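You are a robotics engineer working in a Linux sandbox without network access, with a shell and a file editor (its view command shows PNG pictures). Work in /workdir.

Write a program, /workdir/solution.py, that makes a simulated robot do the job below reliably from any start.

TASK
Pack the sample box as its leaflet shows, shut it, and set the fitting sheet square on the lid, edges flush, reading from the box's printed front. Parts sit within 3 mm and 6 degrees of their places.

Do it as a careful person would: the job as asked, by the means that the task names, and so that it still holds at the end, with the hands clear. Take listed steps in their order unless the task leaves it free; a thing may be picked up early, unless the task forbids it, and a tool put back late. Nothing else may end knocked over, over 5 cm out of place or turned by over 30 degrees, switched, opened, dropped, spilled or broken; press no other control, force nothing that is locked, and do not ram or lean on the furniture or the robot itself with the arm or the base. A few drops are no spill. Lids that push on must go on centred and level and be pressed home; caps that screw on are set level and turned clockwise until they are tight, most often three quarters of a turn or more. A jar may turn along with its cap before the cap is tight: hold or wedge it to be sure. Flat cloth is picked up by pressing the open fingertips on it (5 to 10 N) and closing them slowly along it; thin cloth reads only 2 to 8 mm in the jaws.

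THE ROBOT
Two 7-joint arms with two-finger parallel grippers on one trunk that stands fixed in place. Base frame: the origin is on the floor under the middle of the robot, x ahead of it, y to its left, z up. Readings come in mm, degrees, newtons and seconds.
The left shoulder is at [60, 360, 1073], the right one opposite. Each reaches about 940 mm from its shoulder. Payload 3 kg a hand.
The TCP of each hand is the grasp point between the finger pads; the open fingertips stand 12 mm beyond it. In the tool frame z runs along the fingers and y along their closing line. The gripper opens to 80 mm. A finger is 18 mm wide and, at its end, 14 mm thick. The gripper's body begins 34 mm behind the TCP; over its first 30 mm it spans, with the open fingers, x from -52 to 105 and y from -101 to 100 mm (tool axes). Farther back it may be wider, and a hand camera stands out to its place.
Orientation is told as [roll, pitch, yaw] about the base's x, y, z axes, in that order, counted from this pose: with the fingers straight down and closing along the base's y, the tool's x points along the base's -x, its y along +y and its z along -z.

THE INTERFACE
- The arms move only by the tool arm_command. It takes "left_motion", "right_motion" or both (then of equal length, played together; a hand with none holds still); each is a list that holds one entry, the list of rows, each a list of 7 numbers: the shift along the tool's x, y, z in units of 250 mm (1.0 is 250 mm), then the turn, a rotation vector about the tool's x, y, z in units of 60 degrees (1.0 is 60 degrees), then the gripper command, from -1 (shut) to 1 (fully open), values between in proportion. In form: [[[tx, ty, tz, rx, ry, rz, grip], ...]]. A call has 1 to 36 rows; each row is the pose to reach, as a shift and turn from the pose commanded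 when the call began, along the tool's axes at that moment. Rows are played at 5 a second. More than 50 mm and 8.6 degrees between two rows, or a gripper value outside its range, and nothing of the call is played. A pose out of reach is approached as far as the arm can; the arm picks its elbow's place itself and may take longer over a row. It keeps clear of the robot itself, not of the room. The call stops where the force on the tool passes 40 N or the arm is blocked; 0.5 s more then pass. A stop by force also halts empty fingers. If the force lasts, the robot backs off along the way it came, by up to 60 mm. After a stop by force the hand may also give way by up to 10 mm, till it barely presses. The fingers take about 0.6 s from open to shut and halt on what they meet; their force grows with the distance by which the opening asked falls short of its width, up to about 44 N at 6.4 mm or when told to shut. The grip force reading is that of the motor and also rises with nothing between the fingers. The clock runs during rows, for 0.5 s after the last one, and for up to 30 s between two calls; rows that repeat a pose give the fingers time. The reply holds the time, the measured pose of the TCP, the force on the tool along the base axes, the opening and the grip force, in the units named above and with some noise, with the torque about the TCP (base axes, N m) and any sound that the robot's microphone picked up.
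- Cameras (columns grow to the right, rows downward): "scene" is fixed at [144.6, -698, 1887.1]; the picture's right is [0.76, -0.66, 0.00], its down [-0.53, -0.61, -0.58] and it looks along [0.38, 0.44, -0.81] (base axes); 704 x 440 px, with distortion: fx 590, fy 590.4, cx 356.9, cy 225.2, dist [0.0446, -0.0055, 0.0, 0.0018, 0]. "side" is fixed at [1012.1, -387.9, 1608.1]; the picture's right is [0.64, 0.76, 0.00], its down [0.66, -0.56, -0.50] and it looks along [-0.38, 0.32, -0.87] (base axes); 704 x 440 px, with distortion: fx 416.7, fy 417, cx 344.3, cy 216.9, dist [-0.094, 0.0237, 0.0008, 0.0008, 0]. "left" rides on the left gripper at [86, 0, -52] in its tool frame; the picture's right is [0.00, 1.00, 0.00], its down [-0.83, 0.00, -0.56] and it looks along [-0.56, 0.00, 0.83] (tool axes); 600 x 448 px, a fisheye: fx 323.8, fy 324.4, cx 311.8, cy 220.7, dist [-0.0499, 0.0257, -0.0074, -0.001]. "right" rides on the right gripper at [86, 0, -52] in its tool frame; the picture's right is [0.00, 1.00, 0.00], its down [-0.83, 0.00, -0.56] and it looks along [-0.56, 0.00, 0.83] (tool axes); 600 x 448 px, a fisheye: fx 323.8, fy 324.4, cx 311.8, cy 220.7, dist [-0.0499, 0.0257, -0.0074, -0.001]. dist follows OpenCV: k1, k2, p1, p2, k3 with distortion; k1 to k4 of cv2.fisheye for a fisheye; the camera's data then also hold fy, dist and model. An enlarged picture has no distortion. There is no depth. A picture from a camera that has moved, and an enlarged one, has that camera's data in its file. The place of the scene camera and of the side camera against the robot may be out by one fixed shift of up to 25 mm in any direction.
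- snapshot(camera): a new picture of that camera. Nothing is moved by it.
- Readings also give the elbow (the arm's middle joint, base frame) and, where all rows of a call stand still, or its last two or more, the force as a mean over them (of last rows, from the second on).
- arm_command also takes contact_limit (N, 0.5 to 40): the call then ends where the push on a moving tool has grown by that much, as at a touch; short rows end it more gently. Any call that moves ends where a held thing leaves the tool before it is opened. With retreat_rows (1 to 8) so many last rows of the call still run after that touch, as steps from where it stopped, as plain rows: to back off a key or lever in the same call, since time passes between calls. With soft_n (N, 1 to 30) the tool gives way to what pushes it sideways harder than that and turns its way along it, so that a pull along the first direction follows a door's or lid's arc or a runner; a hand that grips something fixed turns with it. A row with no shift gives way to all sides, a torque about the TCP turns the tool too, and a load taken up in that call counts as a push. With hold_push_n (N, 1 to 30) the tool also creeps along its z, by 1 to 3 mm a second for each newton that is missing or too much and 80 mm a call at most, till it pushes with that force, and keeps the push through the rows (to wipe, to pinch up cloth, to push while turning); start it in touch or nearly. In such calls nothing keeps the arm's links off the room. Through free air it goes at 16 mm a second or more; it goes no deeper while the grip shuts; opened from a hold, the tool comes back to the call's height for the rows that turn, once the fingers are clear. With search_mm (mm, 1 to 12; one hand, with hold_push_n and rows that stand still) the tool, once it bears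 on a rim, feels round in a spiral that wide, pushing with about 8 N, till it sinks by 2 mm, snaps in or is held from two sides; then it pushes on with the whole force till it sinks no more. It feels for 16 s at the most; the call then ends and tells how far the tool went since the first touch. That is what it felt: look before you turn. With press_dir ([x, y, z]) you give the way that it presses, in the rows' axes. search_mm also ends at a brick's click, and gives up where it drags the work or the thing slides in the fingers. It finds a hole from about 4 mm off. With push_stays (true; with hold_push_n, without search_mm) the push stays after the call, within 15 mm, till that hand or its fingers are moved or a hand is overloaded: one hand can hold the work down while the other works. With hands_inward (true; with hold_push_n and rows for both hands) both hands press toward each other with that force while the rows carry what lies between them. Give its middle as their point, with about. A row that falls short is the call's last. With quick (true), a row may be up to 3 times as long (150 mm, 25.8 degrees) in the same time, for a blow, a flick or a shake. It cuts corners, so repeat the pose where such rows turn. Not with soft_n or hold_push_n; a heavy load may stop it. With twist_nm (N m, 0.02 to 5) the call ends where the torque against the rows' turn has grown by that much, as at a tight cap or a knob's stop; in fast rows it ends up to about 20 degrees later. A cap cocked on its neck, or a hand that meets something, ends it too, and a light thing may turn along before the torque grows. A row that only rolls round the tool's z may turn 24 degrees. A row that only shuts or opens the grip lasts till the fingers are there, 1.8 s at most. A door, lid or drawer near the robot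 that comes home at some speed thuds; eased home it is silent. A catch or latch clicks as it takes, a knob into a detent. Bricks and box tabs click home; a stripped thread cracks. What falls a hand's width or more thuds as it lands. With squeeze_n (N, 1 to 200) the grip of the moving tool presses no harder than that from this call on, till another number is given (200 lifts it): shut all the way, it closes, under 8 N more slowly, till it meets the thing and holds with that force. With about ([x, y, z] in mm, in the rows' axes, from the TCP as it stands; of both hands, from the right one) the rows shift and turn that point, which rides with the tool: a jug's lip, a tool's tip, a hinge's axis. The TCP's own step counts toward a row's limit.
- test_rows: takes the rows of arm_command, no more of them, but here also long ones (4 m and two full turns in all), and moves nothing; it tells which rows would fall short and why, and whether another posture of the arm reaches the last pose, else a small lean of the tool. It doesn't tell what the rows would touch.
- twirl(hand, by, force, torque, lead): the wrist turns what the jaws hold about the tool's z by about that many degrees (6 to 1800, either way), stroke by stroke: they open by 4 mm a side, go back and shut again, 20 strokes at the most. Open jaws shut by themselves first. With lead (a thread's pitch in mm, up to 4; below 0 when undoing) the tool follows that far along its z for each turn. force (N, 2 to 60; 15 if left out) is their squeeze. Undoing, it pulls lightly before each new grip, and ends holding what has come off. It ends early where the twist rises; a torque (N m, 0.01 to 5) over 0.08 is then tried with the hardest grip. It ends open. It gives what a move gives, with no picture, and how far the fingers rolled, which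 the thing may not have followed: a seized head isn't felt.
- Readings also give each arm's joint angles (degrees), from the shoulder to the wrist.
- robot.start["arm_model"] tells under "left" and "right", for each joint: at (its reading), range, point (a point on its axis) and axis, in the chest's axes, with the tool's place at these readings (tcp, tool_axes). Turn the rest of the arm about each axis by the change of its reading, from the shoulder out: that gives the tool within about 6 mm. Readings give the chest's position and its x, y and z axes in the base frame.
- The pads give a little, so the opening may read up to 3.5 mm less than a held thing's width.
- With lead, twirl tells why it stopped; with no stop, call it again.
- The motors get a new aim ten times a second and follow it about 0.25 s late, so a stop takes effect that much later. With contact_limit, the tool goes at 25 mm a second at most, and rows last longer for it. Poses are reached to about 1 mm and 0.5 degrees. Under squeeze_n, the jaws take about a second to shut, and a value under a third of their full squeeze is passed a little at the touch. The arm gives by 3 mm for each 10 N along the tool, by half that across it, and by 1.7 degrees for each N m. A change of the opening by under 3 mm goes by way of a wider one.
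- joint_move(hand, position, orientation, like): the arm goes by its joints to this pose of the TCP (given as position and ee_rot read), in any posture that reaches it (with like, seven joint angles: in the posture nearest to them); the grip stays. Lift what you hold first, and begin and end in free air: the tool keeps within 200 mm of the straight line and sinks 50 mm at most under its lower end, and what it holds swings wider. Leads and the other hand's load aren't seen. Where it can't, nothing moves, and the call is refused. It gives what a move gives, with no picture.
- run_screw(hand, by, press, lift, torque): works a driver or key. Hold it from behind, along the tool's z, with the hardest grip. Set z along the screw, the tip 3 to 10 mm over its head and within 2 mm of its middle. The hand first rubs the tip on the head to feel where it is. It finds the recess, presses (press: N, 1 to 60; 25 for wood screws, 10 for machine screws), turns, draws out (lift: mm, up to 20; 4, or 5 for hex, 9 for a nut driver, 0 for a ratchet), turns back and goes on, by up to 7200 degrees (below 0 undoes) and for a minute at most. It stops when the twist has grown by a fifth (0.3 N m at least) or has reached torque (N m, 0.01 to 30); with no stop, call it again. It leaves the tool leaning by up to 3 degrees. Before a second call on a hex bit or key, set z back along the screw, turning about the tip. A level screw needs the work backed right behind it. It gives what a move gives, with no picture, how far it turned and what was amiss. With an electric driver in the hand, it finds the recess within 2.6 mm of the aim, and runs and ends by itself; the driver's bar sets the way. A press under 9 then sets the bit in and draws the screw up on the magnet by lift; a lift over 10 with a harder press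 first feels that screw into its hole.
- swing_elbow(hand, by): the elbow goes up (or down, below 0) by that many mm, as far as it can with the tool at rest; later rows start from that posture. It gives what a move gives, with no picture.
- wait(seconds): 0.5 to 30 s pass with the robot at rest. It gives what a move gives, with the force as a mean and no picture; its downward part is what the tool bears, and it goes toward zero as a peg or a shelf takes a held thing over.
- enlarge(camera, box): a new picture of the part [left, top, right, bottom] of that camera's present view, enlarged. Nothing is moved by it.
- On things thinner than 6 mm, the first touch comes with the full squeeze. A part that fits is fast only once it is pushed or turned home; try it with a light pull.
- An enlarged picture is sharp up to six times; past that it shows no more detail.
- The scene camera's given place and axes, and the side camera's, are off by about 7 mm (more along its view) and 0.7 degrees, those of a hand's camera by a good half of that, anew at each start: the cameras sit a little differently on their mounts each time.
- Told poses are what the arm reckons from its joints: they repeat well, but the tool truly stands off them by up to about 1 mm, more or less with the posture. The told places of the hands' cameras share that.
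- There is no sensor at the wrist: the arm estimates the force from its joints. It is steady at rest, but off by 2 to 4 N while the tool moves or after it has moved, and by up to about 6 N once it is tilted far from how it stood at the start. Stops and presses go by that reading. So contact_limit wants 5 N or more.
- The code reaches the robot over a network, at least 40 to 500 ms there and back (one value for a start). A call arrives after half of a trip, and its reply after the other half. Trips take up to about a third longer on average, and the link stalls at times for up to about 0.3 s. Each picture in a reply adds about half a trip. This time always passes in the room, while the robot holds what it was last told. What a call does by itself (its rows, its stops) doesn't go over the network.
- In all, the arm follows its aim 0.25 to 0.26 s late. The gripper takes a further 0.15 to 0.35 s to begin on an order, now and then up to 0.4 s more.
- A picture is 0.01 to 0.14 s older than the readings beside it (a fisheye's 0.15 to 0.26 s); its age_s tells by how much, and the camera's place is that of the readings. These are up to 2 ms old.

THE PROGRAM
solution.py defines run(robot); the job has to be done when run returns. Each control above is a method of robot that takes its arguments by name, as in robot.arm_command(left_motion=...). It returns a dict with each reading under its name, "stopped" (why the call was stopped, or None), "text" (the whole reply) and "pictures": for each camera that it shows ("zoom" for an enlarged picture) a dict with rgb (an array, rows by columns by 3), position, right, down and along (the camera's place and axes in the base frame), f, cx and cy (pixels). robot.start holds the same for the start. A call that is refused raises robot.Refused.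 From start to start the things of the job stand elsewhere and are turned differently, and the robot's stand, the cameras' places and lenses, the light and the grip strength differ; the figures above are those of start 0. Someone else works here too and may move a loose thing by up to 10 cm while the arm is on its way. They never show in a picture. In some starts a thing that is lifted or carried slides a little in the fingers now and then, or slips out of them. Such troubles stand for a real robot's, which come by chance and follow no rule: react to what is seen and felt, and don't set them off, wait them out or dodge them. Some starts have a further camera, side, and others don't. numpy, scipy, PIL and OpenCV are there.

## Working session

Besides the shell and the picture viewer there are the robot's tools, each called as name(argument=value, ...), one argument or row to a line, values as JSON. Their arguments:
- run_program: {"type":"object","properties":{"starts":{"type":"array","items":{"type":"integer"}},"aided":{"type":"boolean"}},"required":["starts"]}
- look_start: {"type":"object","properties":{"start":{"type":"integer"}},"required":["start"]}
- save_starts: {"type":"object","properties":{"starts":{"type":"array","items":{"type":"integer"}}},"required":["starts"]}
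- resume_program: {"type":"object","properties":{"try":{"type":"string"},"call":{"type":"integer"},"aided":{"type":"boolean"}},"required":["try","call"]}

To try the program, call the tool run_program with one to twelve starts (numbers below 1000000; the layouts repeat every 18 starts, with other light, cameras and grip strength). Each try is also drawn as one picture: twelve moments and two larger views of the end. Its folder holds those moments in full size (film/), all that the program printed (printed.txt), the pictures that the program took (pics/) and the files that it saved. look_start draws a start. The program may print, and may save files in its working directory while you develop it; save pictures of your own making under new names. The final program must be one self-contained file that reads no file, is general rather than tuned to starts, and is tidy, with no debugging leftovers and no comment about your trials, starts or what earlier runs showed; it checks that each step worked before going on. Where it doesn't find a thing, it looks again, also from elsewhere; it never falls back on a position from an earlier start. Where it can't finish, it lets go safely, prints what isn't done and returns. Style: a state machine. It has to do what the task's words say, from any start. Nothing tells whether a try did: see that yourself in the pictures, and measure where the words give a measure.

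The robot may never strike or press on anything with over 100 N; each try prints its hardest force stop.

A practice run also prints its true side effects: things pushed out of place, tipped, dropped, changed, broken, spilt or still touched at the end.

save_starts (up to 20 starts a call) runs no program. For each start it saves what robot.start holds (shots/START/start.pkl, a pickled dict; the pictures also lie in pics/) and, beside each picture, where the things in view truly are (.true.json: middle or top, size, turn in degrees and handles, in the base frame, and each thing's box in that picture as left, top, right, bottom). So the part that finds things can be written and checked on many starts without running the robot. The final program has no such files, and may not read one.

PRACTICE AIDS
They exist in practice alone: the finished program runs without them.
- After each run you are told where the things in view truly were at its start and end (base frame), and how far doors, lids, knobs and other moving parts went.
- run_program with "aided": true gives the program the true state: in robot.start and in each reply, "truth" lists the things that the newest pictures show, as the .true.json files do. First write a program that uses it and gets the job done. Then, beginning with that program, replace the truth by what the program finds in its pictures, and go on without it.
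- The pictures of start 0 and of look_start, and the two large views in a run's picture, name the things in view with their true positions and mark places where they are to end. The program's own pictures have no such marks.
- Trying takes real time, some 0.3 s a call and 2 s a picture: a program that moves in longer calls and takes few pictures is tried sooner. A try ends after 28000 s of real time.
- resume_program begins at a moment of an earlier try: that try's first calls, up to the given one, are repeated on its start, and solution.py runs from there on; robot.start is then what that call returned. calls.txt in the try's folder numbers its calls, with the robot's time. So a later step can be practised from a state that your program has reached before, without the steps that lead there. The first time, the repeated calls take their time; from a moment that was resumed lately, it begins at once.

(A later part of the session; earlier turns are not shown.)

```bash
cd /workdir && cat src/50_plan.py
```

```text
# ---------------------------------------------------------------- planning

CRUISE = TABLE + 260.0
STAND_OFF = 55.0
PARKING_ZONE = (-195.0, 240.0), (-360.0, 300.0)
RELEASE_SWING = 15.0  # by this much the jaws spring open as they let go
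ROOMY, TIGHT = (8.0, 5.0), (4.5, 2.0)  # the play in the jaws and the margin round the hand
FOREARM = (0, 0), (45, 0), (85, 0), (80, 70), (70, 140), (20, 200), (0, 260)
CAGE_RADIUS, CAGE_OVERLAP, CAGE_PLAY = 108.0, 17.0, 7.0
CAGE_YAW, CAGE_PITCH, CAGE_ROLLS = 115.0, 63.0, (-40.0, 20.0)


def skin(cuboids, spacing, radius=0.0):
    """Spheres, as rows of x, y, z and radius, on the faces of the cuboids."""
    found = []
    for pose, half in cuboids:
        grid = np.stack(np.meshgrid(*(np.linspace(-1, 1, int(2 * size / spacing) + 2) for size in half)), -1).reshape(-1, 3)
        found.append(carry(pose, grid[np.abs(grid).max(1) == 1] * half))
    points = np.concatenate(found)
    return np.c_[points, np.full(len(points), radius)]


def body_cuboids(tool):
    camera = [cuboid(tool, (64, 107), (-15, 15), (-75, -32)), cuboid(tool, (22, 64), (-6, 6), (-95, -60))]
    leads = [cuboid(tool, (-15, 15), (-104, 104), (-130, -110)), cuboid(tool, (-25, 25), (-88, 88), (-158, -120))]
    return palm_cuboids(tool) + camera + leads


@lru_cache(maxsize=None)
def body_spheres():
    flange = [[0, 0, -back, radius] for back, radius in ((115, 38), (140, 47), (165, 50), (200, 56), (235, 56))]
    return np.concatenate([skin(body_cuboids(np.eye(4)), 14, 1.5), flange])


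@lru_cache(maxsize=None)
def hand_spheres(opening):
    levels = np.arange(TIP, -38, -3.0)
    thickness = np.interp(-levels, (-TIP, 11, 15, 20), (14, 18.6, 21, 27))
    fingers = [[x, side * (opening / 2 + share * thick), z, 0] for z, thick in zip(levels, thickness)
               for side, x, share in product((1, -1), (-9.5, 0, 9.5), np.linspace(0, 1, 7 if z == TIP else 3))
               if x or share == 1 or z == TIP]
    return np.concatenate([fingers, body_spheres()])


def arm_spheres(arm, tool, opening, load=()):
    """Spheres that stand for the hand, what it holds, the wrist and the forearm, which bulges on its inner side."""
    hand = np.concatenate([hand_spheres(round(opening * 2) / 2)] + [skin([solid], 10) for solid in load])
    wrist = arm.wrist(tool)
    inward = unit(arm.shoulder - wrist)
    inner = -arm.side * unit(np.cross(tool[:3, 2], inward))
    rising = unit(inward + [0, 0, 0.5])
    links = [[*(wrist + aside * inner + up * rising), 51.0] for aside, up in FOREARM]
    return np.concatenate([np.c_[carry(tool, hand[:, :3]), hand[:, 3]], links])


class Room:
    """What an arm must keep clear of."""

    def __init__(self, cuboids, ground=None):
        self.ground = ground
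        self.back = np.array([inverse(pose) for pose, _ in cuboids])
        self.halves = np.array([half for _, half in cuboids])

    def distances(self, points):
        local = self.back[:, :3, :3] @ points.T + self.back[:, :3, 3:]
        beyond = np.abs(local) - self.halves[..., None]
        distances = (np.sqrt(np.square(np.maximum(beyond, 0)).sum(1)) + np.minimum(beyond.max(1), 0)).min(0)
        return np.minimum(distances, self.ground.distance(points) - 3) if self.ground else distances

    def clearance(self, spheres):
        """The bench top's height is known so well that a hair above it counts as room."""
        above = (spheres[:, 2] - spheres[:, 3]).min() - TABLE
        return min((self.distances(spheres[:, :3]) - spheres[:, 3]).min(), above + 4 * (above > 1.5))


@dataclass
class Grasp:
    """A way to hold a part: the tool's pose, the part's pose in the tool, and the way out from there."""
    tool: np.ndarray
    hold: np.ndarray
    span: float
    jaws: float
    out: np.ndarray

    @property
    def stand_off(self):
        return shift(*STAND_OFF * self.out) @ self.tool


def cage(box, angle):
    """The left tool's pose with the lid's side edge between its fingers, and an opening that never pinches the lid."""
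    lid = box @ lid_frame(angle)
    tool = turn_of(box) @ tool_pose((0, 0, 0), CAGE_YAW, CAGE_PITCH)
    tool = tool @ turn(z=-np.clip(np.degrees(np.arctan2(*lid[:3, 2] @ tool[:3, :2])), *CAGE_ROLLS))
    aslant = np.abs(lid[:3, 2] @ tool[:3, :3])
    opening = (aslant @ [FINGER_WIDTH, 0, CAGE_OVERLAP] + LID_THICKNESS) / aslant[1] + CAGE_PLAY
    point = carry(lid, (CAGE_RADIUS, (BOX_WIDTH - CAGE_OVERLAP) / 2, -LID_THICKNESS / 2))
    return shift(*point) @ tool @ shift(z=CAGE_OVERLAP / 2 - TIP), opening


def cage_cuboids(box):
    """The left hand while it holds the lid ajar, with some room round it."""
    tool, opening = cage(box, LID_AJAR)
    wrist = [cuboid(tool, (-50, 50), (-50, 50), (-150, -100)), cuboid(tool, (-100, 100), (-100, 100), (-300, -150))]
    return [(pose, half + 8) for pose, half in finger_cuboids(tool, opening) + body_cuboids(tool) + wrist]


def closing_frames(part, pose):
    """The lines on which the jaws can close: an upright frame with y along it, the part's pose in that, and its span."""
    if part.round:
        level = np.degrees(np.arctan2(pose[2, 1], pose[2, 0]))
        yaws = range(0, 180, 15) if abs(pose[2, 2]) > cos(8) else [level]
        lines = [(pose @ turn(z=yaw), 1) for yaw in yaws]
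    else:
        lines = [(pose, axis) for axis in range(3) if part.size[axis] <= WIDEST_GRASP and abs(pose[2, axis]) < sin(40)]
    for (lying, axis), way in product(lines, (1, -1)):
        frame, across = shift(*place_of(pose)), way * lying[:3, axis]
        along = unit(np.cross(across, UP))
        frame[:3, :3] = np.transpose([along, across, np.cross(along, across)])
        yield frame, inverse(frame) @ lying @ turn(z=180 * (part.round and way < 0)), part.size[axis]


def stances(part, hold, span, spare=0.0):
    """The attitudes in which a held part can be let go on the bench, with the rests that it then tips into, best first.

    With something to spare, they still serve when the part sits a little differently in the fingers.
    """
    hand, found = hand_spheres(round(min(span + RELEASE_SWING, FULL_OPENING))), []
    for rest in part.rests:
        half = np.abs(rest[:3, :3]) @ part.half
        steepest = max(0.75 * np.degrees(np.arctan2(half[:2].min(), half[2])) - 3 - 3 * spare, 0)
        spins = (turn(z=yaw) for yaw in range(0, 360, 90 if part.round else 360))
        for spin, slant in product(spins, sorted(range(-30, 31, 3), key=abs)):
            line = (rest @ spin @ inverse(hold))[:3, 1]
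            if abs(slant) > steepest or abs(line[2]) > sin(40):
                continue
            stance, final = part.grounded(turn(*slant * line) @ rest @ spin), part.grounded(rest @ spin)
            tool = stance @ inverse(hold)
            lowest = (hand[:, :3] @ tool[2, :3] - hand[:, 3]).min() + tool[2, 3]
            if tool[2, 2] < -cos(60 + tool[2, 3] / 6 - 3 * spare) and lowest > 2 + spare and (stance - final)[2, 3] < 12 - 3 * spare:
                found.append((part.turns(rest), len(found), stance, final))
                break
    return [entry[2:] for entry in sorted(found)]


class Planner:
    """Chooses grasps, places and routes that keep an arm clear of the scene."""

    def __init__(self, scene, arm):
        self.scene, self.arm = scene, arm
        self.verdicts, self.blocked = {}, []

    def room(self, but=(), lid=None):
        """The scene without these parts and with the lid at this angle; while it is ajar, the left hand holds it."""
        scene, lid = self.scene, self.scene.lid if lid is None else lid
        keeper = cage_cuboids(scene.box) if lid == LID_AJAR else []
        return Room(box_cuboids(scene.box) + lid_cuboids(scene.box, lid) + keeper + scene.part_cuboids(but)
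                    + scene.sheet_cuboids() + scene.fixtures, scene.ground)

    def shunned(self, tool):
        """Whether the hand has met something unforeseen on its way to about this pose."""
        return any(np.all(np.less(gap(tool, blocked), (20, 12))) for blocked in self.blocked)

    def clearance(self, room, tool, opening, load=()):
        return room.clearance(arm_spheres(self.arm, tool, opening, load))

    def clear(self, room, tool, opening, margin, load=()):
        """Whether the arm keeps this margin; a sample of its spheres settles most cases."""
        spheres = arm_spheres(self.arm, tool, opening, load)
        return room.clearance(spheres[::11]) > margin and room.clearance(spheres) > margin

    def peeks(self, part):
        """Poses from which the camera sees a doubtful part aslant and from close by, from one side after the other."""
        scene, arm = self.scene, self.arm
        for wind in (-45, 45, 135, -135):
            point, room, screens = place_of(scene.doubtful[part]), self.room(), scene.screens([part])
            yaw = arm.middle_yaw(tool_pose(point)) + wind
            for slant, distance in ((35, 190), (35, 250), (24, 210), (24, 290), (8, 260)):
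                tool = arm.viewpoint(point + distance * (turn(z=yaw) @ turn(y=-slant))[:3, 2], yaw, slant)
                if self.clear(room, tool, FULL_OPENING, 15) and not screened(place_of(tool @ arm.mount), point, screens):
                    yield tool
                    break

    def way_out(self, room, tool, jaws, hold, part, margin):
        """A direction in which the hand can come and leave, with and without the part, or None."""
        if not self.clear(room, tool, jaws, margin):
            return None
        load = [(hold, part.half - margin - 1)]
        for out in (UP, -tool[:3, 2]):
            poses = [shift(*back * out) @ tool for back in (8, 18, 30, 42, STAND_OFF)]
            if self.arm.reaches(poses[-1]) and all(self.clear(room, pose, jaws, margin, load) for pose in poses):
                return out
        return None

    def grasp_options(self, part, pose, easy, square):
        """Grasps, the most natural first, as (tool, hold, span). Jaws that do not meet a part squarely turn it.

        A tumbled part is taken aslant near an upper edge, so that the hand can turn far before it meets the bench;
        the hand leans the most where the part stands tallest.
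        """
        options, turning = [], square and part.turns(pose) > 0
        pitches = (0, 8, -8, 16, -16) + (24, -24, 36, -36, 48, -48) * (not easy)
        rolls, skews = (5, -5, 10, -10, 16, -16, 23, -23), (15, -15, 28, -28) * (not part.round)
        slants = [(0, 0)] + ([(roll, 0) for roll in rolls] + [(0, skew) for skew in skews]) * (not square)
        for frame, lying, span in closing_frames(part, pose):
            end, top = (np.min(part.half / np.maximum(np.abs(lying[axis, :3]), 1e-6)) for axis in (0, 2))
            if turning:
                alongs, heights = ([6] if part.round and abs(lying[axis, 2]) < 0.5 else [far - 22] if far > 50 else
                                   [far - 2, far - 5, far - 8] for axis, far in ((0, end), (2, top)))
                points = product([side * along for along in alongs for side in (1, -1)], heights)
                pitches = [*range(-78, -50, 6), *range(54, 79, 6)] if top > 50 else range(-48, 49, 6)
            else:
                alongs = [0] + [side * far for far in (20, 35, 50) for side in (1, -1) if far < end - 15 and not square]
                points = product(alongs, [top + TIP - depth for depth in {part.depth, max(part.depth - 4, 7), 13}])
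            wind = abs(self.arm.wind(frame @ FINGERS_DOWN))
            for (along, height), pitch, (roll, skew) in product(points, pitches, slants):
                depth = top + TIP - height
                if depth > 0.5 * abs(roll) + 5:
                    cost = (abs(abs(pitch) - 45 - (top - end) / 3) + abs(along) - end - depth if turning else
                            abs(pitch) + 3 * abs(roll) + 2 * abs(skew) + abs(along) + abs(depth - part.depth))
                    options.append((cost + wind / 10, len(options), frame, lying, span, (along, 0, height), pitch, roll, skew))
        for _, _, frame, lying, span, point, pitch, roll, skew in sorted(options):
            yield frame @ tool_pose(point, skew, pitch, roll), inverse(tool_pose(point, 0, pitch, roll / 2)) @ lying, span

    def advances(self, part, pose, hold, span):
        """Whether this hold takes an upright part into its pocket, or a tumbled one nearer to upright."""
        turns = part.turns(pose)
        key = part, turns, *np.rint(hold[:3] * [20, 20, 20, 1]).ravel()
        if key not in self.verdicts:
            self.verdicts[key] = (any(part.turns(rest) < turns for _, rest in stances(part, hold, span, 1.0)) if turns
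                                  else self.packing(part, hold, span) is not None)
        return self.verdicts[key]

    def sequels(self, part, pose):
        """A few dozen of the grasps that would advance the job with the part in this pose."""
        options = [option for option in self.grasp_options(part, pose, True, True) if self.advances(part, pose, *option[1:])]
        return options[::len(options) // 80 * 2 + 1]

    def clear_grasp(self, part, pose, room, option, play, margin):
        """The grasp with this play between the jaws and the part, if it keeps the margin from everything else."""
        tool, hold, span = option
        slant = np.linalg.norm((inverse(tool) @ pose @ inverse(hold))[[0, 2], 1]) * (not part.round) + abs(tool[2, 1]) / 2
        jaws = min(span / np.sqrt(1 - slant ** 2) + 2 * play + 22 * slant, FULL_OPENING)
        out = self.way_out(room, tool, jaws, hold, part, margin)
        if out is not None and Room([(hold, part.half)]).distances(body_spheres()[:, :3]).min() > 4 and not self.shunned(tool):
            return Grasp(tool, hold, span, jaws, out)
        return None

    def grasps(self, part, pose, room, easy=False):
        """The grasps that are clear: first those that advance the job, and roomy ones before tight ones."""
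        for advancing in (True,) if easy else (True, False):
            tight = []
            for option in self.grasp_options(part, pose, easy, advancing):
                grasp = self.arm.reaches(option[0], 125 if easy else 145) and self.clear_grasp(part, pose, room, option, *TIGHT)
                if grasp and (not advancing or self.advances(part, pose, *option[1:])):
                    roomy = self.clear_grasp(part, pose, room, option, *ROOMY)
                    if roomy:
                        yield roomy
                    elif not easy:
                        tight.append(grasp)
                    if len(tight) > 60:
                        break
            yield from tight

    def best_grasp(self, part, but=(), lid=None):
        return next(self.grasps(part, self.scene.loose[part], self.room([part, *but], lid)), None)

    def dragging(self, part, lid=None):
        """Where to press the shut fingertips on a part that no grasp gets at, and how to slide it out, or None."""
        scene, pose = self.scene, self.scene.loose[part]
        room, height = self.room([part], lid), np.abs(pose[2, :3]) @ part.half
        alongs = (0, 30, -30, 55, -55) if part.shape == "rail" else (0,)
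        pitches = (0, -15, 15) + (-30, 30, -45) * (not part.round)
        presses = [tool_pose(carry(pose, (along, 0, 0)) + UP * height, yaw, pitch) @ shift(9 * np.sign(pitch), 0, -TIP)
                   for pitch, along, yaw in product(pitches, alongs, range(0, 360, 15))]
        presses = [tool for tool in presses if self.arm.reaches(tool, 125)
                   and all(self.clear(room, shift(z=up) @ tool, 0, 4) for up in (0, 25, STAND_OFF))]
        body = skin([(pose, part.half)], 8)[:, :3]
        margin = min(room.distances(body).min() - 1, 6.0)
        for length, way in product((30, 50, 75, 100, 130) if presses else (), range(0, 360, 20)):
            slides = [shift(far * cos(way), far * sin(way)) for far in np.linspace(0, length, 8)]
            if not scene.ground.on_bench(place_of(slides[-1] @ pose)) or any(
                    room.distances(carry(slide, body)).min() < margin for slide in slides):
                continue
            if all(any(self.grasps(part, slide @ pose, room, True)) for slide in slides[-2:]):
                for tool in presses:
                    if all(self.arm.reaches(slide @ tool) and self.clear(room, slide @ tool, 0, 4) for slide in slides):
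                        return tool, slides[-1]
        return None

    def packing(self, part, hold, span):
        """Where in the box's frame to let the part go: as deep in its pocket as leaves the jaws room to open.

        The hand leans toward the front where it has to: the rail lies close to the back wall, and a pocket may lie far off.
        """
        scene, depth, rail = self.scene, FOAM_TOP - SEAT, part.shape == "rail"
        earlier = [(scene.box @ other.seat(), other.half) for other in PARTS[:PARTS.index(part)]]
        room = Room(box_cuboids(scene.box) + lid_cuboids(scene.box, LID_OPEN) + earlier + scene.part_cuboids((part, *scene.packed)))
        options = []
        for yaw, lean, sink in product(range(0, 360, 90 if part.round else 180), (10, 12) if rail else (0, 4), (8, 7, 6, 5, 4, 3)):
            pivot = shift(*part.pocket, FOAM_TOP - sink / 2)
            aim = pivot @ turn(y=-lean) @ inverse(pivot) @ part.seat(depth - sink) @ turn(z=yaw)
            tool = scene.box @ aim @ inverse(hold)
            if self.arm.reaches(tool, 135) and tool[2, 2] < -cos(28) and not self.shunned(tool):
                aside = np.linalg.norm((tool @ self.arm.mount)[:2, 3] - scene.box[:2, 3])
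                options.append((lean * (1 if rail else 3) - 1.5 * sink + aside / 20, len(options), aim, tool))
        for opening, margin in ((span, 1.0),) if rail else ((span + RELEASE_SWING, 0.5), (span + RELEASE_SWING, -0.8)):
            for _, _, aim, tool in sorted(options):
                if self.clear(room, tool, opening, margin) and all(self.clear(room, shift(z=up) @ tool, span, 0.5) for up in (0, 10, 20)):
                    return aim
        return None

    def parking(self, part, hold, span):
        """A way to set the part down where it hinders no other and is easy to take up again, and how it will lie; or None."""
        scene, jaws = self.scene, min(span + RELEASE_SWING, FULL_OPENING)
        room, later = self.room([part]), self.room([part], LID_OPEN)
        points = plane(scene.box, *PARKING_ZONE, TABLE - scene.box[2, 3], 15.0).reshape(-1, 3)
        points = points[np.argsort(np.linalg.norm(points - place_of(self.arm.pose), axis=1))]
        space = later.distances(points + 10 * UP)
        wanted = [self.best_grasp(other) for other in PARTS if other in scene.loose]
        reserved = [arm_spheres(self.arm, grasp.tool, grasp.jaws)[:, :3] for grasp in wanted if grasp]
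        tiers = (38, reserved, True), (24, reserved, True), (14, reserved, True), (14, reserved[:1], True), (14, [], False)
        for stance, rest in stances(part, hold, span):
            least = wrap(yaw_of(self.arm.pose) - yaw_of(stance @ inverse(hold)))
            sequels, wobbly = self.sequels(part, rest), gap(stance, rest)[1] > 1 or part.turns(rest) == 1
            body, surround = (skin([(np.eye(4), part.half + more)], 12)[:, :3] for more in (0, 25 * wobbly))
            for free, kept, easy in tiers:
                yaws = sorted(range(-180, 180, 30), key=lambda yaw: abs(yaw - 90 * (not easy)))
                for point, yaw in product(points[space > free + 10], yaws):
                    spot = shift(*point) @ turn(z=least + yaw)
                    pose, tool = spot @ rest, spot @ stance @ inverse(hold)
                    if not self.arm.reaches(tool, 125) or self.shunned(tool) or not scene.ground.on_bench(carry(pose, surround)):
                        continue
                    if later.distances(carry(pose, body)).min() < free or any(
                            Room([(pose, part.half)]).distances(spheres).min() < 9 for spheres in kept):
                        continue
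                    out = self.way_out(room, tool, jaws, hold, part, 2.0)
                    if out is None or easy and not any(self.arm.reaches(spot @ next_tool, 125) and self.clear_grasp(
                            part, pose, later, (spot @ next_tool, *others), *ROOMY) for next_tool, *others in sequels):
                        continue
                    if self.arm.can_follow([tool]):
                        return Grasp(tool, hold, span, jaws, out), pose
        return None

    def route(self, goal, opening, load=()):
        """Stops that lead to the goal: up, across at the lowest height that is clear, and down."""
        arm, room = self.arm, self.room()
        margin = min(12.0, *(self.clearance(room, pose, opening, load) - 1 for pose in (arm.pose, goal)))
        for height in np.arange(min(arm.pose[2, 3], goal[2, 3]), max(goal[2, 3], CRUISE) + 40, 20):
            stops = [arm.drawn_in(shift(z=height - pose[2, 3]) @ pose, pose) if height > pose[2, 3] else None
                     for pose in (arm.pose, goal)]
            stops = [stop for stop in stops if stop is not None] + [goal]
            if all(self.clear(room, pose, opening, margin, load) for pose in arm.way(stops, 15.0, 8.0)):
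                break
        return stops
```

```bash
cd /workdir && sed -n 1,340p src/60_job.py
```

```text
# ---------------------------------------------------------------- the job

# Views: the camera's x, y and height, the tool's yaw, and the slant of the line of sight.
FIRST_VIEWS = ((430, -130, 450, 0, 22), (470, 60, 470, 0, 25), (470, -300, 470, 0, 25))
PART_VIEWS = ((-70, -280, 330, 10, 10), (50, -330, 330, 90, 20), (180, -250, 350, 160, 0), (110, -80, 340, 195, 8))
SLANTED_BOX_VIEW, BOX_VIEW, FRONT_VIEW = (0, 20, 330, -45, 22), (-60, -20, 350, 0, 15), (-170, 0, 320, 0, 35)
CLOSE_BOX_VIEW, SHEET_VIEW = (-40, 0, 250, 0, 10), (-150, 185, 260, -50, 36)
LID_VIEWS = {"right": (140, -210, 340, 100, 25), "left": (10, 130, 340, 10, 12)}
BEHIND_VIEWS = ((190, -190, 340, 110, 25), (210, -50, 360, 150, 0))
LEFT_VIEWS = ((-80, 10, 330, 10, 12), (-90, 230, 330, 0, 12), (20, 300, 330, -90, 18), (130, 170, 340, -175, 5))

PECKS = 0.0, 0.0, -1.0, 1.0, -1.8, 1.8

# Scooping: the sheet's tilt, the fingers' slope and their opening, from under the edge to the grip.
SCOOP = ((2, 40, 80), (6, 33, 70), (10, 26, 56), (14, 20, 40), (18, 19, 20), (20, 20, 8), (20, 20, 0))
LANDING, UNSCOOP = (17, 17, 0), ((17, 17, 8), (13, 20, 40), (10, 26, 66), (8.5, 36, 80))
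SCOOP_SLOPE, SCOOP_INSET, PAD_BACK = 42.0, 8.0, 8.0
SCOOP_POSTURE = [40.0, 8.0, -28.0, 137.0, -116.0, 18.0, 46.0]
SHEET_RUN_ON = 15.0  # by this much the sheet runs on over the lid as it is let go


def scoop_pose(sheet, pivot, skew, sheet_tilt, slope, opening):
    """The tool with its lower pad under the end of a sheet that tilts about a line at this x.

    A skewed hand takes the sheet near its corner, which would otherwise touch the palm.
    """
    arm = pivot + SHEET_LENGTH / 2 - SCOOP_INSET
    touch = shift(pivot - arm * cos(sheet_tilt), -1.3 * skew, arm * sin(sheet_tilt) - SHEET_THICKNESS)
    slant = turn(y=sheet_tilt) @ turn(z=skew) @ turn(y=slope - sheet_tilt - 90)
    return sheet @ touch @ slant @ tool_pose((0, 0, 0), -90) @ shift(0, opening / 2, PAD_BACK)


class Job:
    """The state machine. Each state is a method that returns the next one."""

    def __init__(self, robot):
        self.robot = robot
        self.scene = Scene()
        self.right, self.left = (Arm(robot, name) for name in HANDS)
        self.planners = {arm: Planner(self.scene, arm) for arm in (self.right, self.left)}
        self.arm = self.right
        self.attempts = Counter()
        self.part = self.hold = self.span = None
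        self.sheet_hold = None
        self.holding_lid = self.sheet_set = False

    @property
    def planner(self):
        return self.planners[self.arm]

    def run(self):
        state = self.survey
        try:
            while state:
                state = state()
        except (Trouble, self.robot.Refused) as trouble:
            print("Stopped:", trouble)
            self.let_go()
        for arm in (self.right, self.left):
            self.park(arm)
        self.report()

    def attempt(self, what, limit):
        self.attempts[what] += 1
        if self.attempts[what] > limit:
            raise Trouble(f"could not {what}")

    def report(self):
        left_over = [f"pack the {part.name}" for part in PARTS if part not in self.scene.packed]
        left_over += ["shut the lid"] * bool(self.scene.lid) + ["set the sheet on the lid"] * (not self.sheet_set)
        print("Not done: " + ", ".join(left_over) if left_over else "Done.")

    # Moving about and looking

    def soar(self, arm, goal, jaws):
        """Rises above everything and goes to a pose that is as high, by the joints if the straight way ends at a limit."""
        rise = CRUISE - arm.pose[2, 3]
        if rise > 30:
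            arm.move(shift(z=rise) @ arm.pose)
        return arm.move(goal, jaws=jaws) or not arm.stopped and arm.take_posture(goal, HOME_POSTURE)

    def park(self, arm):
        goal = arm.viewpoint(np.array([330, 400 * arm.side, TABLE + 420]), 0, tilt(arm.mount))
        for _ in range(2):
            if gap(arm.pose, goal)[0] > 30:
                self.soar(arm, goal, arm.jaws)
        return gap(arm.pose, goal)[0] < 100

    def make_room(self, arm):
        """Only one arm at a time moves over the bench."""
        if not self.holding_lid and not self.park(self.left if arm is self.right else self.right):
            raise Trouble("one arm is in the way of the other")

    def fly(self, arm, goal):
        self.make_room(arm)
        return self.soar(arm, goal, FULL_OPENING)

    def travel(self, arm, goal, jaws=None, load=()):
        self.make_room(arm)
        opening = arm.opening if jaws is None else max(jaws, arm.opening)
        return arm.move(*self.planners[arm].route(goal, opening, load), jaws=jaws, step=25.0 if load else 40.0)

    def look(self, arm):
        """Takes a picture and brings the scene up to date with it."""
        view = arm.picture()
        if arm is self.arm and self.hold is not None:
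            view.blinds.append((arm.pose @ self.hold, self.part.half + 2))
        view.shows_box = self.scene.take_in(view)
        if self.scene.ground:
            self.scene.review(view)
        return view

    def viewpoint(self, arm, spot, frame=None):
        frame = self.scene.box if frame is None else frame
        return arm.viewpoint(carry(frame, spot[:3]), heading(frame) + spot[3], spot[4])

    def look_from(self, arm, spot, frame=None):
        self.fly(arm, self.viewpoint(arm, spot, frame))
        return self.look(arm)

    def find_box(self):
        for spot in FIRST_VIEWS:
            view = self.look_from(self.right, spot, shift(z=TABLE))
            if view.shows_box:
                return view
        raise Trouble("the box is not to be seen")

    def take_stock(self, views):
        """Looks for every part that is unaccounted for, and maps the ground."""
        for part in self.missing():
            self.scene.find_part(part, views)
        for view in views:
            self.scene.map_ground(view)

    def missing(self):
        return [part for part in PARTS if part not in {**self.scene.packed, **self.scene.loose, **self.scene.doubtful}]

    def measure_lid(self, arm):
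        for spot in (LID_VIEWS[arm.name], FRONT_VIEW):
            angle = self.scene.lid_angle(self.look_from(arm, spot))
            if angle is not None:
                self.scene.lid = 0.0 if angle < 2.0 else LID_OPEN if angle > LID_OPEN - 10 else angle
                return self.scene.lid
        raise Trouble("the lid is not to be seen")

    def find_sheet(self, views):
        """Looks for the sheet on its rest, on the shut lid and on the bench."""
        heights = [REST_SIZE[2]] + [LID_TOP] * (not self.scene.lid) + [0.0]
        self.scene.sheet = None
        if not any(self.scene.find_sheet(views, height + SHEET_THICKNESS) for height in heights):
            return False
        if self.sheet_lies_at(REST_SIZE[2]):
            self.scene.rest = self.scene.sheet @ shift(z=-SHEET_THICKNESS - REST_SIZE[2] / 2)
        return True

    def sheet_lies_at(self, height):
        return abs(self.scene.sheet[2, 3] - TABLE - height) < 6

    # States: taking stock

    def survey(self):
        views = [self.find_box()] + [self.look_from(self.right, spot) for spot in (SLANTED_BOX_VIEW, *PART_VIEWS)]
        left_views = [self.look_from(self.left, spot) for spot in LEFT_VIEWS]
        for fixture in FIXTURES:
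            self.scene.find_fixture(fixture, views + left_views)
        self.find_sheet(left_views)
        self.take_stock(views + left_views)
        return self.choose

    def tactic(self, part, lid):
        """The state, arm and part with which to get at this part, with the lid at this angle, or None."""
        planners = [planner for arm, planner in self.planners.items() if arm is self.right or lid == LID_OPEN]
        for planner in planners:
            if planner.best_grasp(part, lid=lid):
                return self.pick, planner.arm, part
        near = [other for other, pose in self.scene.loose.items()
                if other is not part and gap(pose, self.scene.loose[part])[0] < 130]
        for planner, other in product(planners, near):
            if planner.best_grasp(other, lid=lid) and planner.best_grasp(part, [other], lid):
                return self.pick, planner.arm, other
        return next(((self.drag, planner.arm, part) for planner in planners if planner.dragging(part, lid)), None)

    def choose(self):
        """Decides which part to take up next and how, and whether the lid has to make way for it."""
        scene = self.scene
        waiting = [part for part in PARTS if part not in scene.packed]
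        if scene.doubtful:
            return self.examine
        if not waiting:
            return self.inspect
        for planner in self.planners.values():
            planner.verdicts.clear()
        if self.holding_lid:
            tactics = (self.tactic(part, LID_AJAR) for part in waiting if part in scene.loose and not self.tactic(part, LID_OPEN))
            state, self.arm, self.part = next(filter(None, tactics), (self.open_lid, self.right, None))
            return state
        self.part = waiting[0]
        if self.part in scene.loose:
            tactic = self.tactic(self.part, LID_OPEN)
            if tactic:
                state, self.arm, self.part = tactic
                return state
            if self.tactic(self.part, LID_AJAR):
                return self.hold_lid
            del scene.loose[self.part]
        return self.search

    def search(self):
        """Looks over the bench again; a part that is nowhere on it lies under the lid."""
        self.attempt(f"find the {self.part.name} where a hand can take it", 5)
        views = []
        for spot in (*PART_VIEWS, BOX_VIEW):
            views.append(self.look_from(self.right, spot))
            if self.scene.find_part(self.part, views[-1:]):
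                break
        self.take_stock(views)
        return self.hold_lid if self.part in self.missing() and not self.holding_lid else self.choose

    def examine(self):
        """Looks at a doubtful part from several sides, until it is clear where it lies and which way up."""
        arm, scene = self.right, self.scene
        part = next(iter(scene.doubtful))
        self.attempt(f"make out how the {part.name} lies", 20)
        views, guesses, weight = [], [], 0.0

        def likeliest():
            return max((scene.weigh(part, guess, views) for guess in guesses), key=lambda verdict: verdict[0])

        for tool in self.planners[arm].peeks(part):
            self.travel(arm, tool, FULL_OPENING)
            views.append(self.look(arm))
            guesses += scene.guesses(part, views[-1])
            if guesses:
                arm.enlarge(views[-1], carry(likeliest()[2], CORNERS * part.half))
                weight, marked, pose = likeliest()
                if weight:
                    scene.doubtful[part] = pose
                if marked and part.shape != "rail":
                    break
        scene.settle(part, weight > 0)
        return self.choose

    # States: the lid

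    def take_lid(self):
        """Takes the lid's side edge loosely between the left fingers; tells whether that worked."""
        arm, scene = self.left, self.scene
        self.look_from(arm, LID_VIEWS["left"])
        box, (pose, opening) = scene.box, cage(scene.box, scene.lid)
        if self.travel(arm, shift(*40 * box[:3, 1]) @ pose, opening + 30):
            self.look(arm)
            self.holding_lid = gap(box, scene.box)[0] < 5 and arm.move(pose, step=15.0, contact_limit=8) and arm.grip(opening)
            if not self.holding_lid:
                self.leave_lid()
        return self.holding_lid

    def lead_lid(self, to):
        scene = self.scene
        poses, openings = zip(*(cage(scene.box, angle) for angle in np.linspace(scene.lid, to, int(abs(to - scene.lid) / 4) + 2)))
        self.left.play(poses, openings)
        scene.lid = to
        scene.doubt_box(2.0)

    def leave_lid(self):
        arm = self.left
        arm.move(shift(*40 * self.scene.box[:3, 1]) @ arm.pose, step=10.0)
        arm.move(shift(z=90) @ arm.pose)
        self.holding_lid = False

    def lay_lid_back(self):
        self.park(self.right)
        self.lead_lid(LID_OPEN - 2)
        self.left.grip(self.left.jaws + 25)
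        self.leave_lid()
        self.scene.lid = LID_OPEN

    def hold_lid(self):
        """Holds the lid ajar with the left hand, so that the right one gets at what lay under it."""
        self.attempt("get at what lies under the lid", 5)
        if self.take_lid():
            self.lead_lid(LID_AJAR)
            self.take_stock([self.look_from(self.right, spot) for spot in BEHIND_VIEWS])
        return self.choose

    def open_lid(self):
        self.attempt("open the lid again", 7)
        if self.holding_lid or self.take_lid():
            self.lay_lid_back()
        if not self.measure_lid(self.left):
            raise Trouble("the lid fell shut")
        return self.choose if self.scene.lid == LID_OPEN else self.open_lid

    def shut_lid(self):
        self.attempt("shut the lid", 3)
        if self.take_lid():
            self.lead_lid(LID_AJAR)
            self.leave_lid()
            self.scene.lid = 0.0
        return self.shut_lid if self.measure_lid(self.left) > LID_AJAR else self.press_lid

    def press_lid(self):
        """Presses the lid home near its front edge."""
        arm, scene = self.left, self.scene
        self.attempt("press the lid home", 3)
        home = scene.box @ tool_pose((25 - BOX_DEPTH / 2, 0, LID_TOP + TIP))
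        if self.travel(arm, shift(z=15 + BOX_DEPTH * sin(scene.lid)) @ home, 0.0):
            arm.move(shift(z=-6) @ home, step=3.0, contact_limit=12)
            arm.move(shift(z=40) @ home, step=15.0)
        return self.press_lid if self.measure_lid(arm) else self.locate_sheet

    # States: the parts

    def pick(self):
        arm, part, scene = self.arm, self.part, self.scene
        self.attempt(f"pick up the {part.name}", 16)
        arm.raise_elbow()
        for _ in range(3):
            planned = scene.loose[part]
            grasp = next((grasp for grasp in self.planner.grasps(part, planned, self.planner.room([part]))
                          if arm.can_follow([grasp.stand_off, grasp.tool])), None)
            if grasp is None or not self.travel(arm, grasp.stand_off, grasp.jaws):
                del scene.loose[part]
                break
            view = self.look(arm)
            if part not in scene.loose:
                break
            moved = scene.loose[part] @ inverse(planned)
            tool = view.aim(moved @ grasp.tool)
            if gap(tool, grasp.tool)[0] < 3 and self.planner.clear(self.planner.room([part]), tool, grasp.jaws, 1):
                return self.close_on(grasp, tool)
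        return self.choose

    def drag(self):
        """Slides a part out of a tight corner under the fingertips."""
        arm, part, scene = self.arm, self.part, self.scene
        self.attempt(f"slide the {part.name} out", 5)
        planned, (tool, slide) = scene.loose[part], self.planner.dragging(part)
        if self.travel(arm, shift(z=STAND_OFF) @ tool, 0.0):
            self.look(arm)
            if part in scene.loose and gap(planned, scene.loose[part])[0] < 4:
```

```bash
cd /workdir && sed -n 340,665p src/60_job.py
```

```text
            if part in scene.loose and gap(planned, scene.loose[part])[0] < 4:
                self.slide(arm, tool, slide, 9.0)
                scene.loose[part] = slide @ planned
                arm.grip(FULL_OPENING / 2)
                self.look(arm)
        return self.choose

    def slide(self, arm, tool, motion, force):
        """Sets the fingertips on a thing at this pose, moves them while they press, and lifts them off.

        A thing turns under them only while it slides, so they go round small loops as they turn.
        """
        arm.move(shift(z=8) @ tool, step=20.0)
        arm.move(shift(z=-2) @ tool, step=1.5, contact_limit=5)
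        press = {"hold_push_n": force, "press_dir": (-arm.pose[2, :3]).tolist()}
        arm.play([arm.pose] * 3, **press)
        loops = int(abs(heading(motion)) / 8 + 0.9)
        way = arm.line(arm.pose, motion @ arm.pose, 3.0, abs(heading(motion)) / (14 * loops) if loops else 1.0)
        angles = np.linspace(0, 360 * loops, len(way) + 1)[1:]
        arm.play([shift(6 * cos(angle) - 6, 6 * sin(angle)) @ pose for angle, pose in zip(angles, way)], **press)
        arm.move(shift(z=12) @ arm.pose, step=5.0)
        arm.move(shift(z=STAND_OFF - 12) @ arm.pose, step=25.0)

    def close_on(self, grasp, tool):
        arm, part = self.arm, self.part
        away = shift(*STAND_OFF * grasp.out) @ tool
        arm.move(shift(*25 * grasp.out) @ tool, step=15.0)
        if arm.move(tool, step=5.0, contact_limit=9):
            arm.settle(tool)
            arm.grip(0.0, squeeze_n=part.squeeze)
            if abs(arm.opening - grasp.span + 1) < 3.5:
                del self.scene.loose[part]
                self.hold, self.span = grasp.hold, grasp.span
                arm.move(shift(*-20 * grasp.out) @ away, step=8.0)
                return self.carry
            arm.grip(grasp.jaws)
        else:
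            self.planner.blocked.append(tool)
        arm.move(away, step=15.0)
        self.scene.doubt(part, self.scene.loose[part])
        return self.choose

    def load(self):
        return [(self.hold, self.part.half)]

    def check_hold(self):
        """Looks at the part in the fingers; returns the picture, or None if it does not show how the part is held."""
        if not self.holding():
            return None
        view = self.look(self.arm)
        view.blinds.pop()
        hold = self.scene.fit_held(self.part, self.hold, view)
        if hold is None:
            self.arm.rest()
            return None
        self.hold = hold
        return view

    def holding(self):
        return self.arm.opening > min(self.part.size) / 2

    def carry(self):
        """Decides whether the part goes into the box now or is set down first."""
        seen = self.check_hold()
        if not self.holding():
            return self.dropped
        due = next(part for part in PARTS if part not in self.scene.packed)
        ready = seen and self.part is due and self.scene.lid == LID_OPEN
        return self.pack if ready and self.planner.packing(self.part, self.hold, self.span) is not None else self.set_aside

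    def set_aside(self):
        """Sets the part down on the bench, turning it toward upright if it has tumbled."""
        arm, part, planned = self.arm, self.part, self.hold
        self.attempt(f"set the {part.name} down", 16)
        arm.raise_elbow()
        parking = self.planner.parking(part, planned, self.span)
        if parking is None:
            raise Trouble(f"there is no room to set the {part.name} down")
        spot, pose = parking
        arrived = self.travel(arm, shift(*-20 * spot.out) @ spot.stand_off, load=self.load())
        self.check_hold()
        if not self.holding():
            return self.dropped
        distance, angle = gap(planned, self.hold)
        if distance > 3 or angle > 3:
            return self.set_aside
        goal, above = shift(z=-0.5) @ spot.tool @ planned @ inverse(self.hold), arm.pose
        if arrived:
            arm.move(goal, step=5.0, contact_limit=7)
        if not self.holding():
            return self.dropped
        if not np.all(np.less(gap(arm.pose, goal), (4, 3))):
            self.planner.blocked.append(goal)
            arm.move(above, step=10.0)
            return self.set_aside
        self.release(spot.jaws, spot.out)
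        if part in self.scene.upset:
            self.scene.doubt(part, pose)
        else:
            self.scene.loose[part] = pose
            self.look(arm)
        return self.choose

    def release(self, jaws, out):
        arm = self.arm
        arm.grip(jaws)
        self.hold = None
        arm.move(shift(*15 * out) @ arm.pose, step=5.0)
        arm.move(shift(*(STAND_OFF - 15) * out) @ arm.pose, step=20.0)

    def pack(self):
        """Brings the part over its pocket and down to the foam, steering by pictures that show both."""
        arm, part, scene = self.arm, self.part, self.scene
        self.attempt(f"get the {part.name} into its pocket", 6)
        view = None
        for height in (BOX_HEIGHT + 14, FOAM_TOP + 6):
            aim = self.planner.packing(part, self.hold, self.span)
            if aim is None:
                return self.withdraw
            goal = scene.box @ shift(z=height + part.half[2] - aim[2, 3]) @ aim @ inverse(self.hold)
            arrived = self.lower(view.aim(goal)) if view else self.travel(arm, goal, load=self.load())
            view = self.check_hold()
            if view and not arrived:
                self.planner.blocked.append(scene.box @ aim @ inverse(self.hold))
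            if not (arrived and view and view.shows_box):
                return self.withdraw
        return self.insert(view)

    def insert(self, view):
        """Sinks the part in its pocket; where it meets the rim, it is tried a little to either side."""
        arm, part, scene = self.arm, self.part, self.scene
        for aside in PECKS:
            aim = self.planner.packing(part, self.hold, self.span)
            if aim is None:
                break
            self.lower(view.aim(scene.box @ aim @ inverse(self.hold) @ shift(x=aside)))
            closer = self.check_hold()
            if closer is None:
                break
            view = closer if closer.shows_box else view
            off = inverse(aim) @ inverse(scene.box) @ view.locate(arm.pose) @ self.hold
            if np.abs(off[:2, 3]).max() < 2.2 and off[2, 3] < 1.5 and tilt(off) < 2.5:
                self.release(self.span + RELEASE_SWING - 2, UP)
                scene.doubt_box(3.0 if part.shape == "rail" else 0.7)
                return self.check_pocket
            arm.move(shift(z=max(FOAM_TOP + 4 + part.half[2] - aim[2, 3] - off[2, 3], 3)) @ arm.pose, step=5.0)
        return self.withdraw

    def lower(self, goal):
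        """Gets in line above the goal, then comes down on it by touch."""
        arm = self.arm
        above = shift(z=max(arm.pose[2, 3] - goal[2, 3], 0)) @ goal
        return arm.move(above, step=10.0, swing=3.0) and arm.move(goal, step=4.0, contact_limit=7)

    def withdraw(self):
        """Lifts the part out of the box for another go."""
        arm = self.arm
        if not self.holding():
            return self.dropped
        bottom = (arm.pose @ self.hold)[2, 3] - self.part.half[2]
        arm.move(shift(z=max(TABLE + BOX_HEIGHT + 30 - bottom, 20)) @ arm.pose, step=10.0)
        return self.carry

    def seated(self, part, view):
        """Whether the part lies in its pocket; where the picture leaves a doubt, a second one is taken from above it."""
        scene = self.scene
        scene.packed[part] = part.seat()
        pose, seated = scene.fit_in_box(part, view)
        if not seated:
            pose, seated = scene.fit_in_box(part, self.look_from(self.right, (part.pocket[0] - 50, part.pocket[1] / 2, 240, 0, 15)))
        del scene.packed[part]
        if seated:
            scene.packed[part] = inverse(scene.box) @ pose
        elif pose is not None:
            scene.loose[part] = pose
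        return seated

    def check_pocket(self):
        self.scene.packed[self.part] = self.part.seat()
        if self.seated(self.part, self.look(self.arm)):
            print(f"Packed the {self.part.name}.")
        return self.choose

    def inspect(self):
        """A last look at every part in the box before the lid hides them."""
        self.attempt("get every part to lie in its pocket", 4)
        view = self.look_from(self.right, CLOSE_BOX_VIEW)
        return self.shut_lid if all(self.seated(part, view) for part in PARTS) else self.choose

    def dropped(self):
        arm, part = self.arm, self.part
        print(f"The {part.name} slipped out of the fingers.")
        self.scene.doubt(part, shift(*(arm.pose @ self.hold)[:2, 3], TABLE + part.half[2]) @ turn(z=heading(arm.pose @ self.hold)))
        self.hold = None
        arm.move(shift(z=60) @ arm.pose, step=20.0)
        return self.choose

    # States: the sheet

    def locate_sheet(self):
        self.attempt("find the sheet", 6)
        views = []
        for spot in LEFT_VIEWS:
            views.append(self.look_from(self.left, spot))
            if len(views) > 1 and self.find_sheet(views):
                return self.square_sheet if self.sheet_lies_at(LID_TOP) else self.scoop_sheet
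        return self.locate_sheet

    def scoop_sheet(self):
        """Gets the lower finger under the end of the sheet that overhangs its rest, and lifts it into the grip."""
        arm, scene = self.left, self.scene
        self.attempt("pick up the sheet", 4)
        if not self.sheet_lies_at(REST_SIZE[2]):
            raise Trouble("the sheet lies flat on the bench")
        end = turn(z=0 if scene.sheet[0, 0] > 0 else 180)

        def pose(*stage):
            return scoop_pose(scene.sheet @ end, REST_SIZE[0] / 2, *stage)

        def before(back):
            return shift(*(scene.sheet @ end)[:3, :3] @ [-back, 0, -2.5]) @ pose(skew, 0, SCOOP_SLOPE, FULL_OPENING)

        skew = next((skew for skew in range(0, 30, 3) if arm.bend(pose(skew, *SCOOP[-1])) > 30), 30)
        self.fly(arm, shift(z=170) @ before(35))
        arm.take_posture(shift(z=150) @ before(35), SCOOP_POSTURE)
        if not (arm.move(shift(z=30) @ before(35), step=20.0) and arm.move(before(35), step=5.0, contact_limit=9)):
            return self.locate_sheet
        sheet = scene.fit_sheet(scene.sheet, [self.look(arm)], 2.0)
        if sheet is None:
            return self.locate_sheet
        scene.sheet = sheet
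        arm.settle(before(30))
        arm.move(before(0), step=6.0, contact_limit=9)
        for stage in SCOOP:
            arm.move(pose(skew, *stage), jaws=stage[2], step=5.0, swing=3.0)
        arm.grip(0.0, squeeze_n=200)
        self.sheet_hold = scene.sheet, end, skew
        scene.sheet = None
        return self.lay_sheet

    def lay_sheet(self):
        """Brings the sheet round over the lid and lays it there, a little askew where the wrist bends no farther."""
        arm, scene = self.left, self.scene
        self.attempt("lay the sheet on the lid", 4)
        box, (_, end, skew) = scene.box, self.sheet_hold
        for askew in range(0, 46, 2):
            place = scene.sheet_place @ end @ turn(z=-askew)
            landing = scoop_pose(place, SHEET_LENGTH / 2, skew, *LANDING)
            if arm.bend(landing) + arm.droop(landing) < -14 * self.attempts["lay the sheet on the lid"]:
                break
        if self.swing_sheet(shift(z=100) @ landing):
            self.look(arm)
            if gap(box, scene.box)[0] < 6 and self.unscoop(place, SHEET_LENGTH / 2):
                return self.locate_sheet
        if not arm.lost_hold:
            return self.lay_sheet
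        print("The sheet slipped out of the fingers.")
        self.leave_sheet()
        return self.locate_sheet

    def swing_sheet(self, goal):
        """Takes the sheet to a pose in free air. It is turned while it hangs, which keeps the wrist clear of its limits."""
        arm = self.left
        arm.move(shift(z=max(TABLE + 220 - arm.pose[2, 3], 0)) @ arm.pose, step=15.0)
        hanging = [tool_pose((*carry(at, (0, 0, 100))[:2], TABLE + 330), yaw_of(at)) for at in (arm.pose, goal)]
        if not arm.stopped:
            arm.move(*hanging, goal, step=25.0, swing=5.0)
        return arm.nearly_at(goal)

    def unscoop(self, place, pivot):
        """Lowers the sheet on to this place and draws the finger out from under it; tells whether it got there."""
        arm, skew = self.left, self.sheet_hold[2]
        place = place @ shift(-SHEET_RUN_ON)
        landing = shift(z=1) @ scoop_pose(place, pivot, skew, *LANDING)
        arm.move(shift(z=20) @ landing, step=15.0)
        if arm.stopped or not (arm.move(landing, step=8.0) or arm.nearly_at(landing)):
            return False
        for stage in UNSCOOP:
            arm.move(scoop_pose(place, pivot, skew, *stage), jaws=stage[2], step=5.0, swing=3.0)
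        arm.move(shift(*-36 * place[:3, 0]) @ arm.pose, step=3.0)
        self.leave_sheet()
        return True

    def leave_sheet(self):
        arm, self.sheet_hold = self.left, None
        arm.move(shift(z=max(CRUISE - arm.pose[2, 3], 0)) @ arm.pose, step=25.0)
        arm.take_posture(self.viewpoint(arm, LEFT_VIEWS[0]), HOME_POSTURE)

    def square_sheet(self):
        """Turns and slides the sheet under the open fingertips until its edges are flush with the lid's."""
        arm, scene = self.left, self.scene
        self.attempt("square the sheet", 12)
        view = self.look_from(arm, SHEET_VIEW)
        scene.sheet = scene.fit_sheet(scene.sheet, [view], 6.0)
        if scene.sheet is None or not view.shows_box:
            return self.locate_sheet
        error = inverse(scene.sheet_place) @ scene.sheet
        off = np.linalg.norm(error[:2, 3]) + SHEET_LENGTH / 2 * abs(np.radians(heading(error)))
        if off < (1.4 if self.attempts["square the sheet"] < 8 else 2.4):
            self.sheet_set = True
            return None
        spin, middle = np.clip(-2 * heading(error), -120, 120), shift(*scene.sheet[:2, 3], scene.sheet_place[2, 3] + TIP)
        press = middle @ tool_pose((0, 0, 0), arm.middle_yaw(middle @ FINGERS_DOWN) - spin / 2)
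        goal = shift(*scene.sheet_place[:2, 3], middle[2, 3]) @ turn(z=spin) @ turn_of(press)
        arm.move(shift(z=STAND_OFF) @ press)
        self.slide(arm, view.aim(press), goal @ inverse(press), 6.0)
        scene.sheet = scene.sheet_place
        scene.doubt_box(0.7)
        return self.square_sheet

    def let_go(self):
        """Puts down whatever a hand still holds."""
        if self.hold is not None:
            arm = self.arm
            arm.move(shift(z=TABLE - (arm.pose @ self.hold)[2, 3]) @ arm.pose, step=5.0, contact_limit=7)
            self.release(self.span + RELEASE_SWING, UP)
        if self.holding_lid:
            self.lay_lid_back()
        if self.sheet_hold:
            source, end, skew = self.sheet_hold
            if self.swing_sheet(shift(z=130) @ scoop_pose(source @ end, REST_SIZE[0] / 2, skew, *LANDING)):
                self.unscoop(source @ end, REST_SIZE[0] / 2)


def run(robot):
    Job(robot).run()
```

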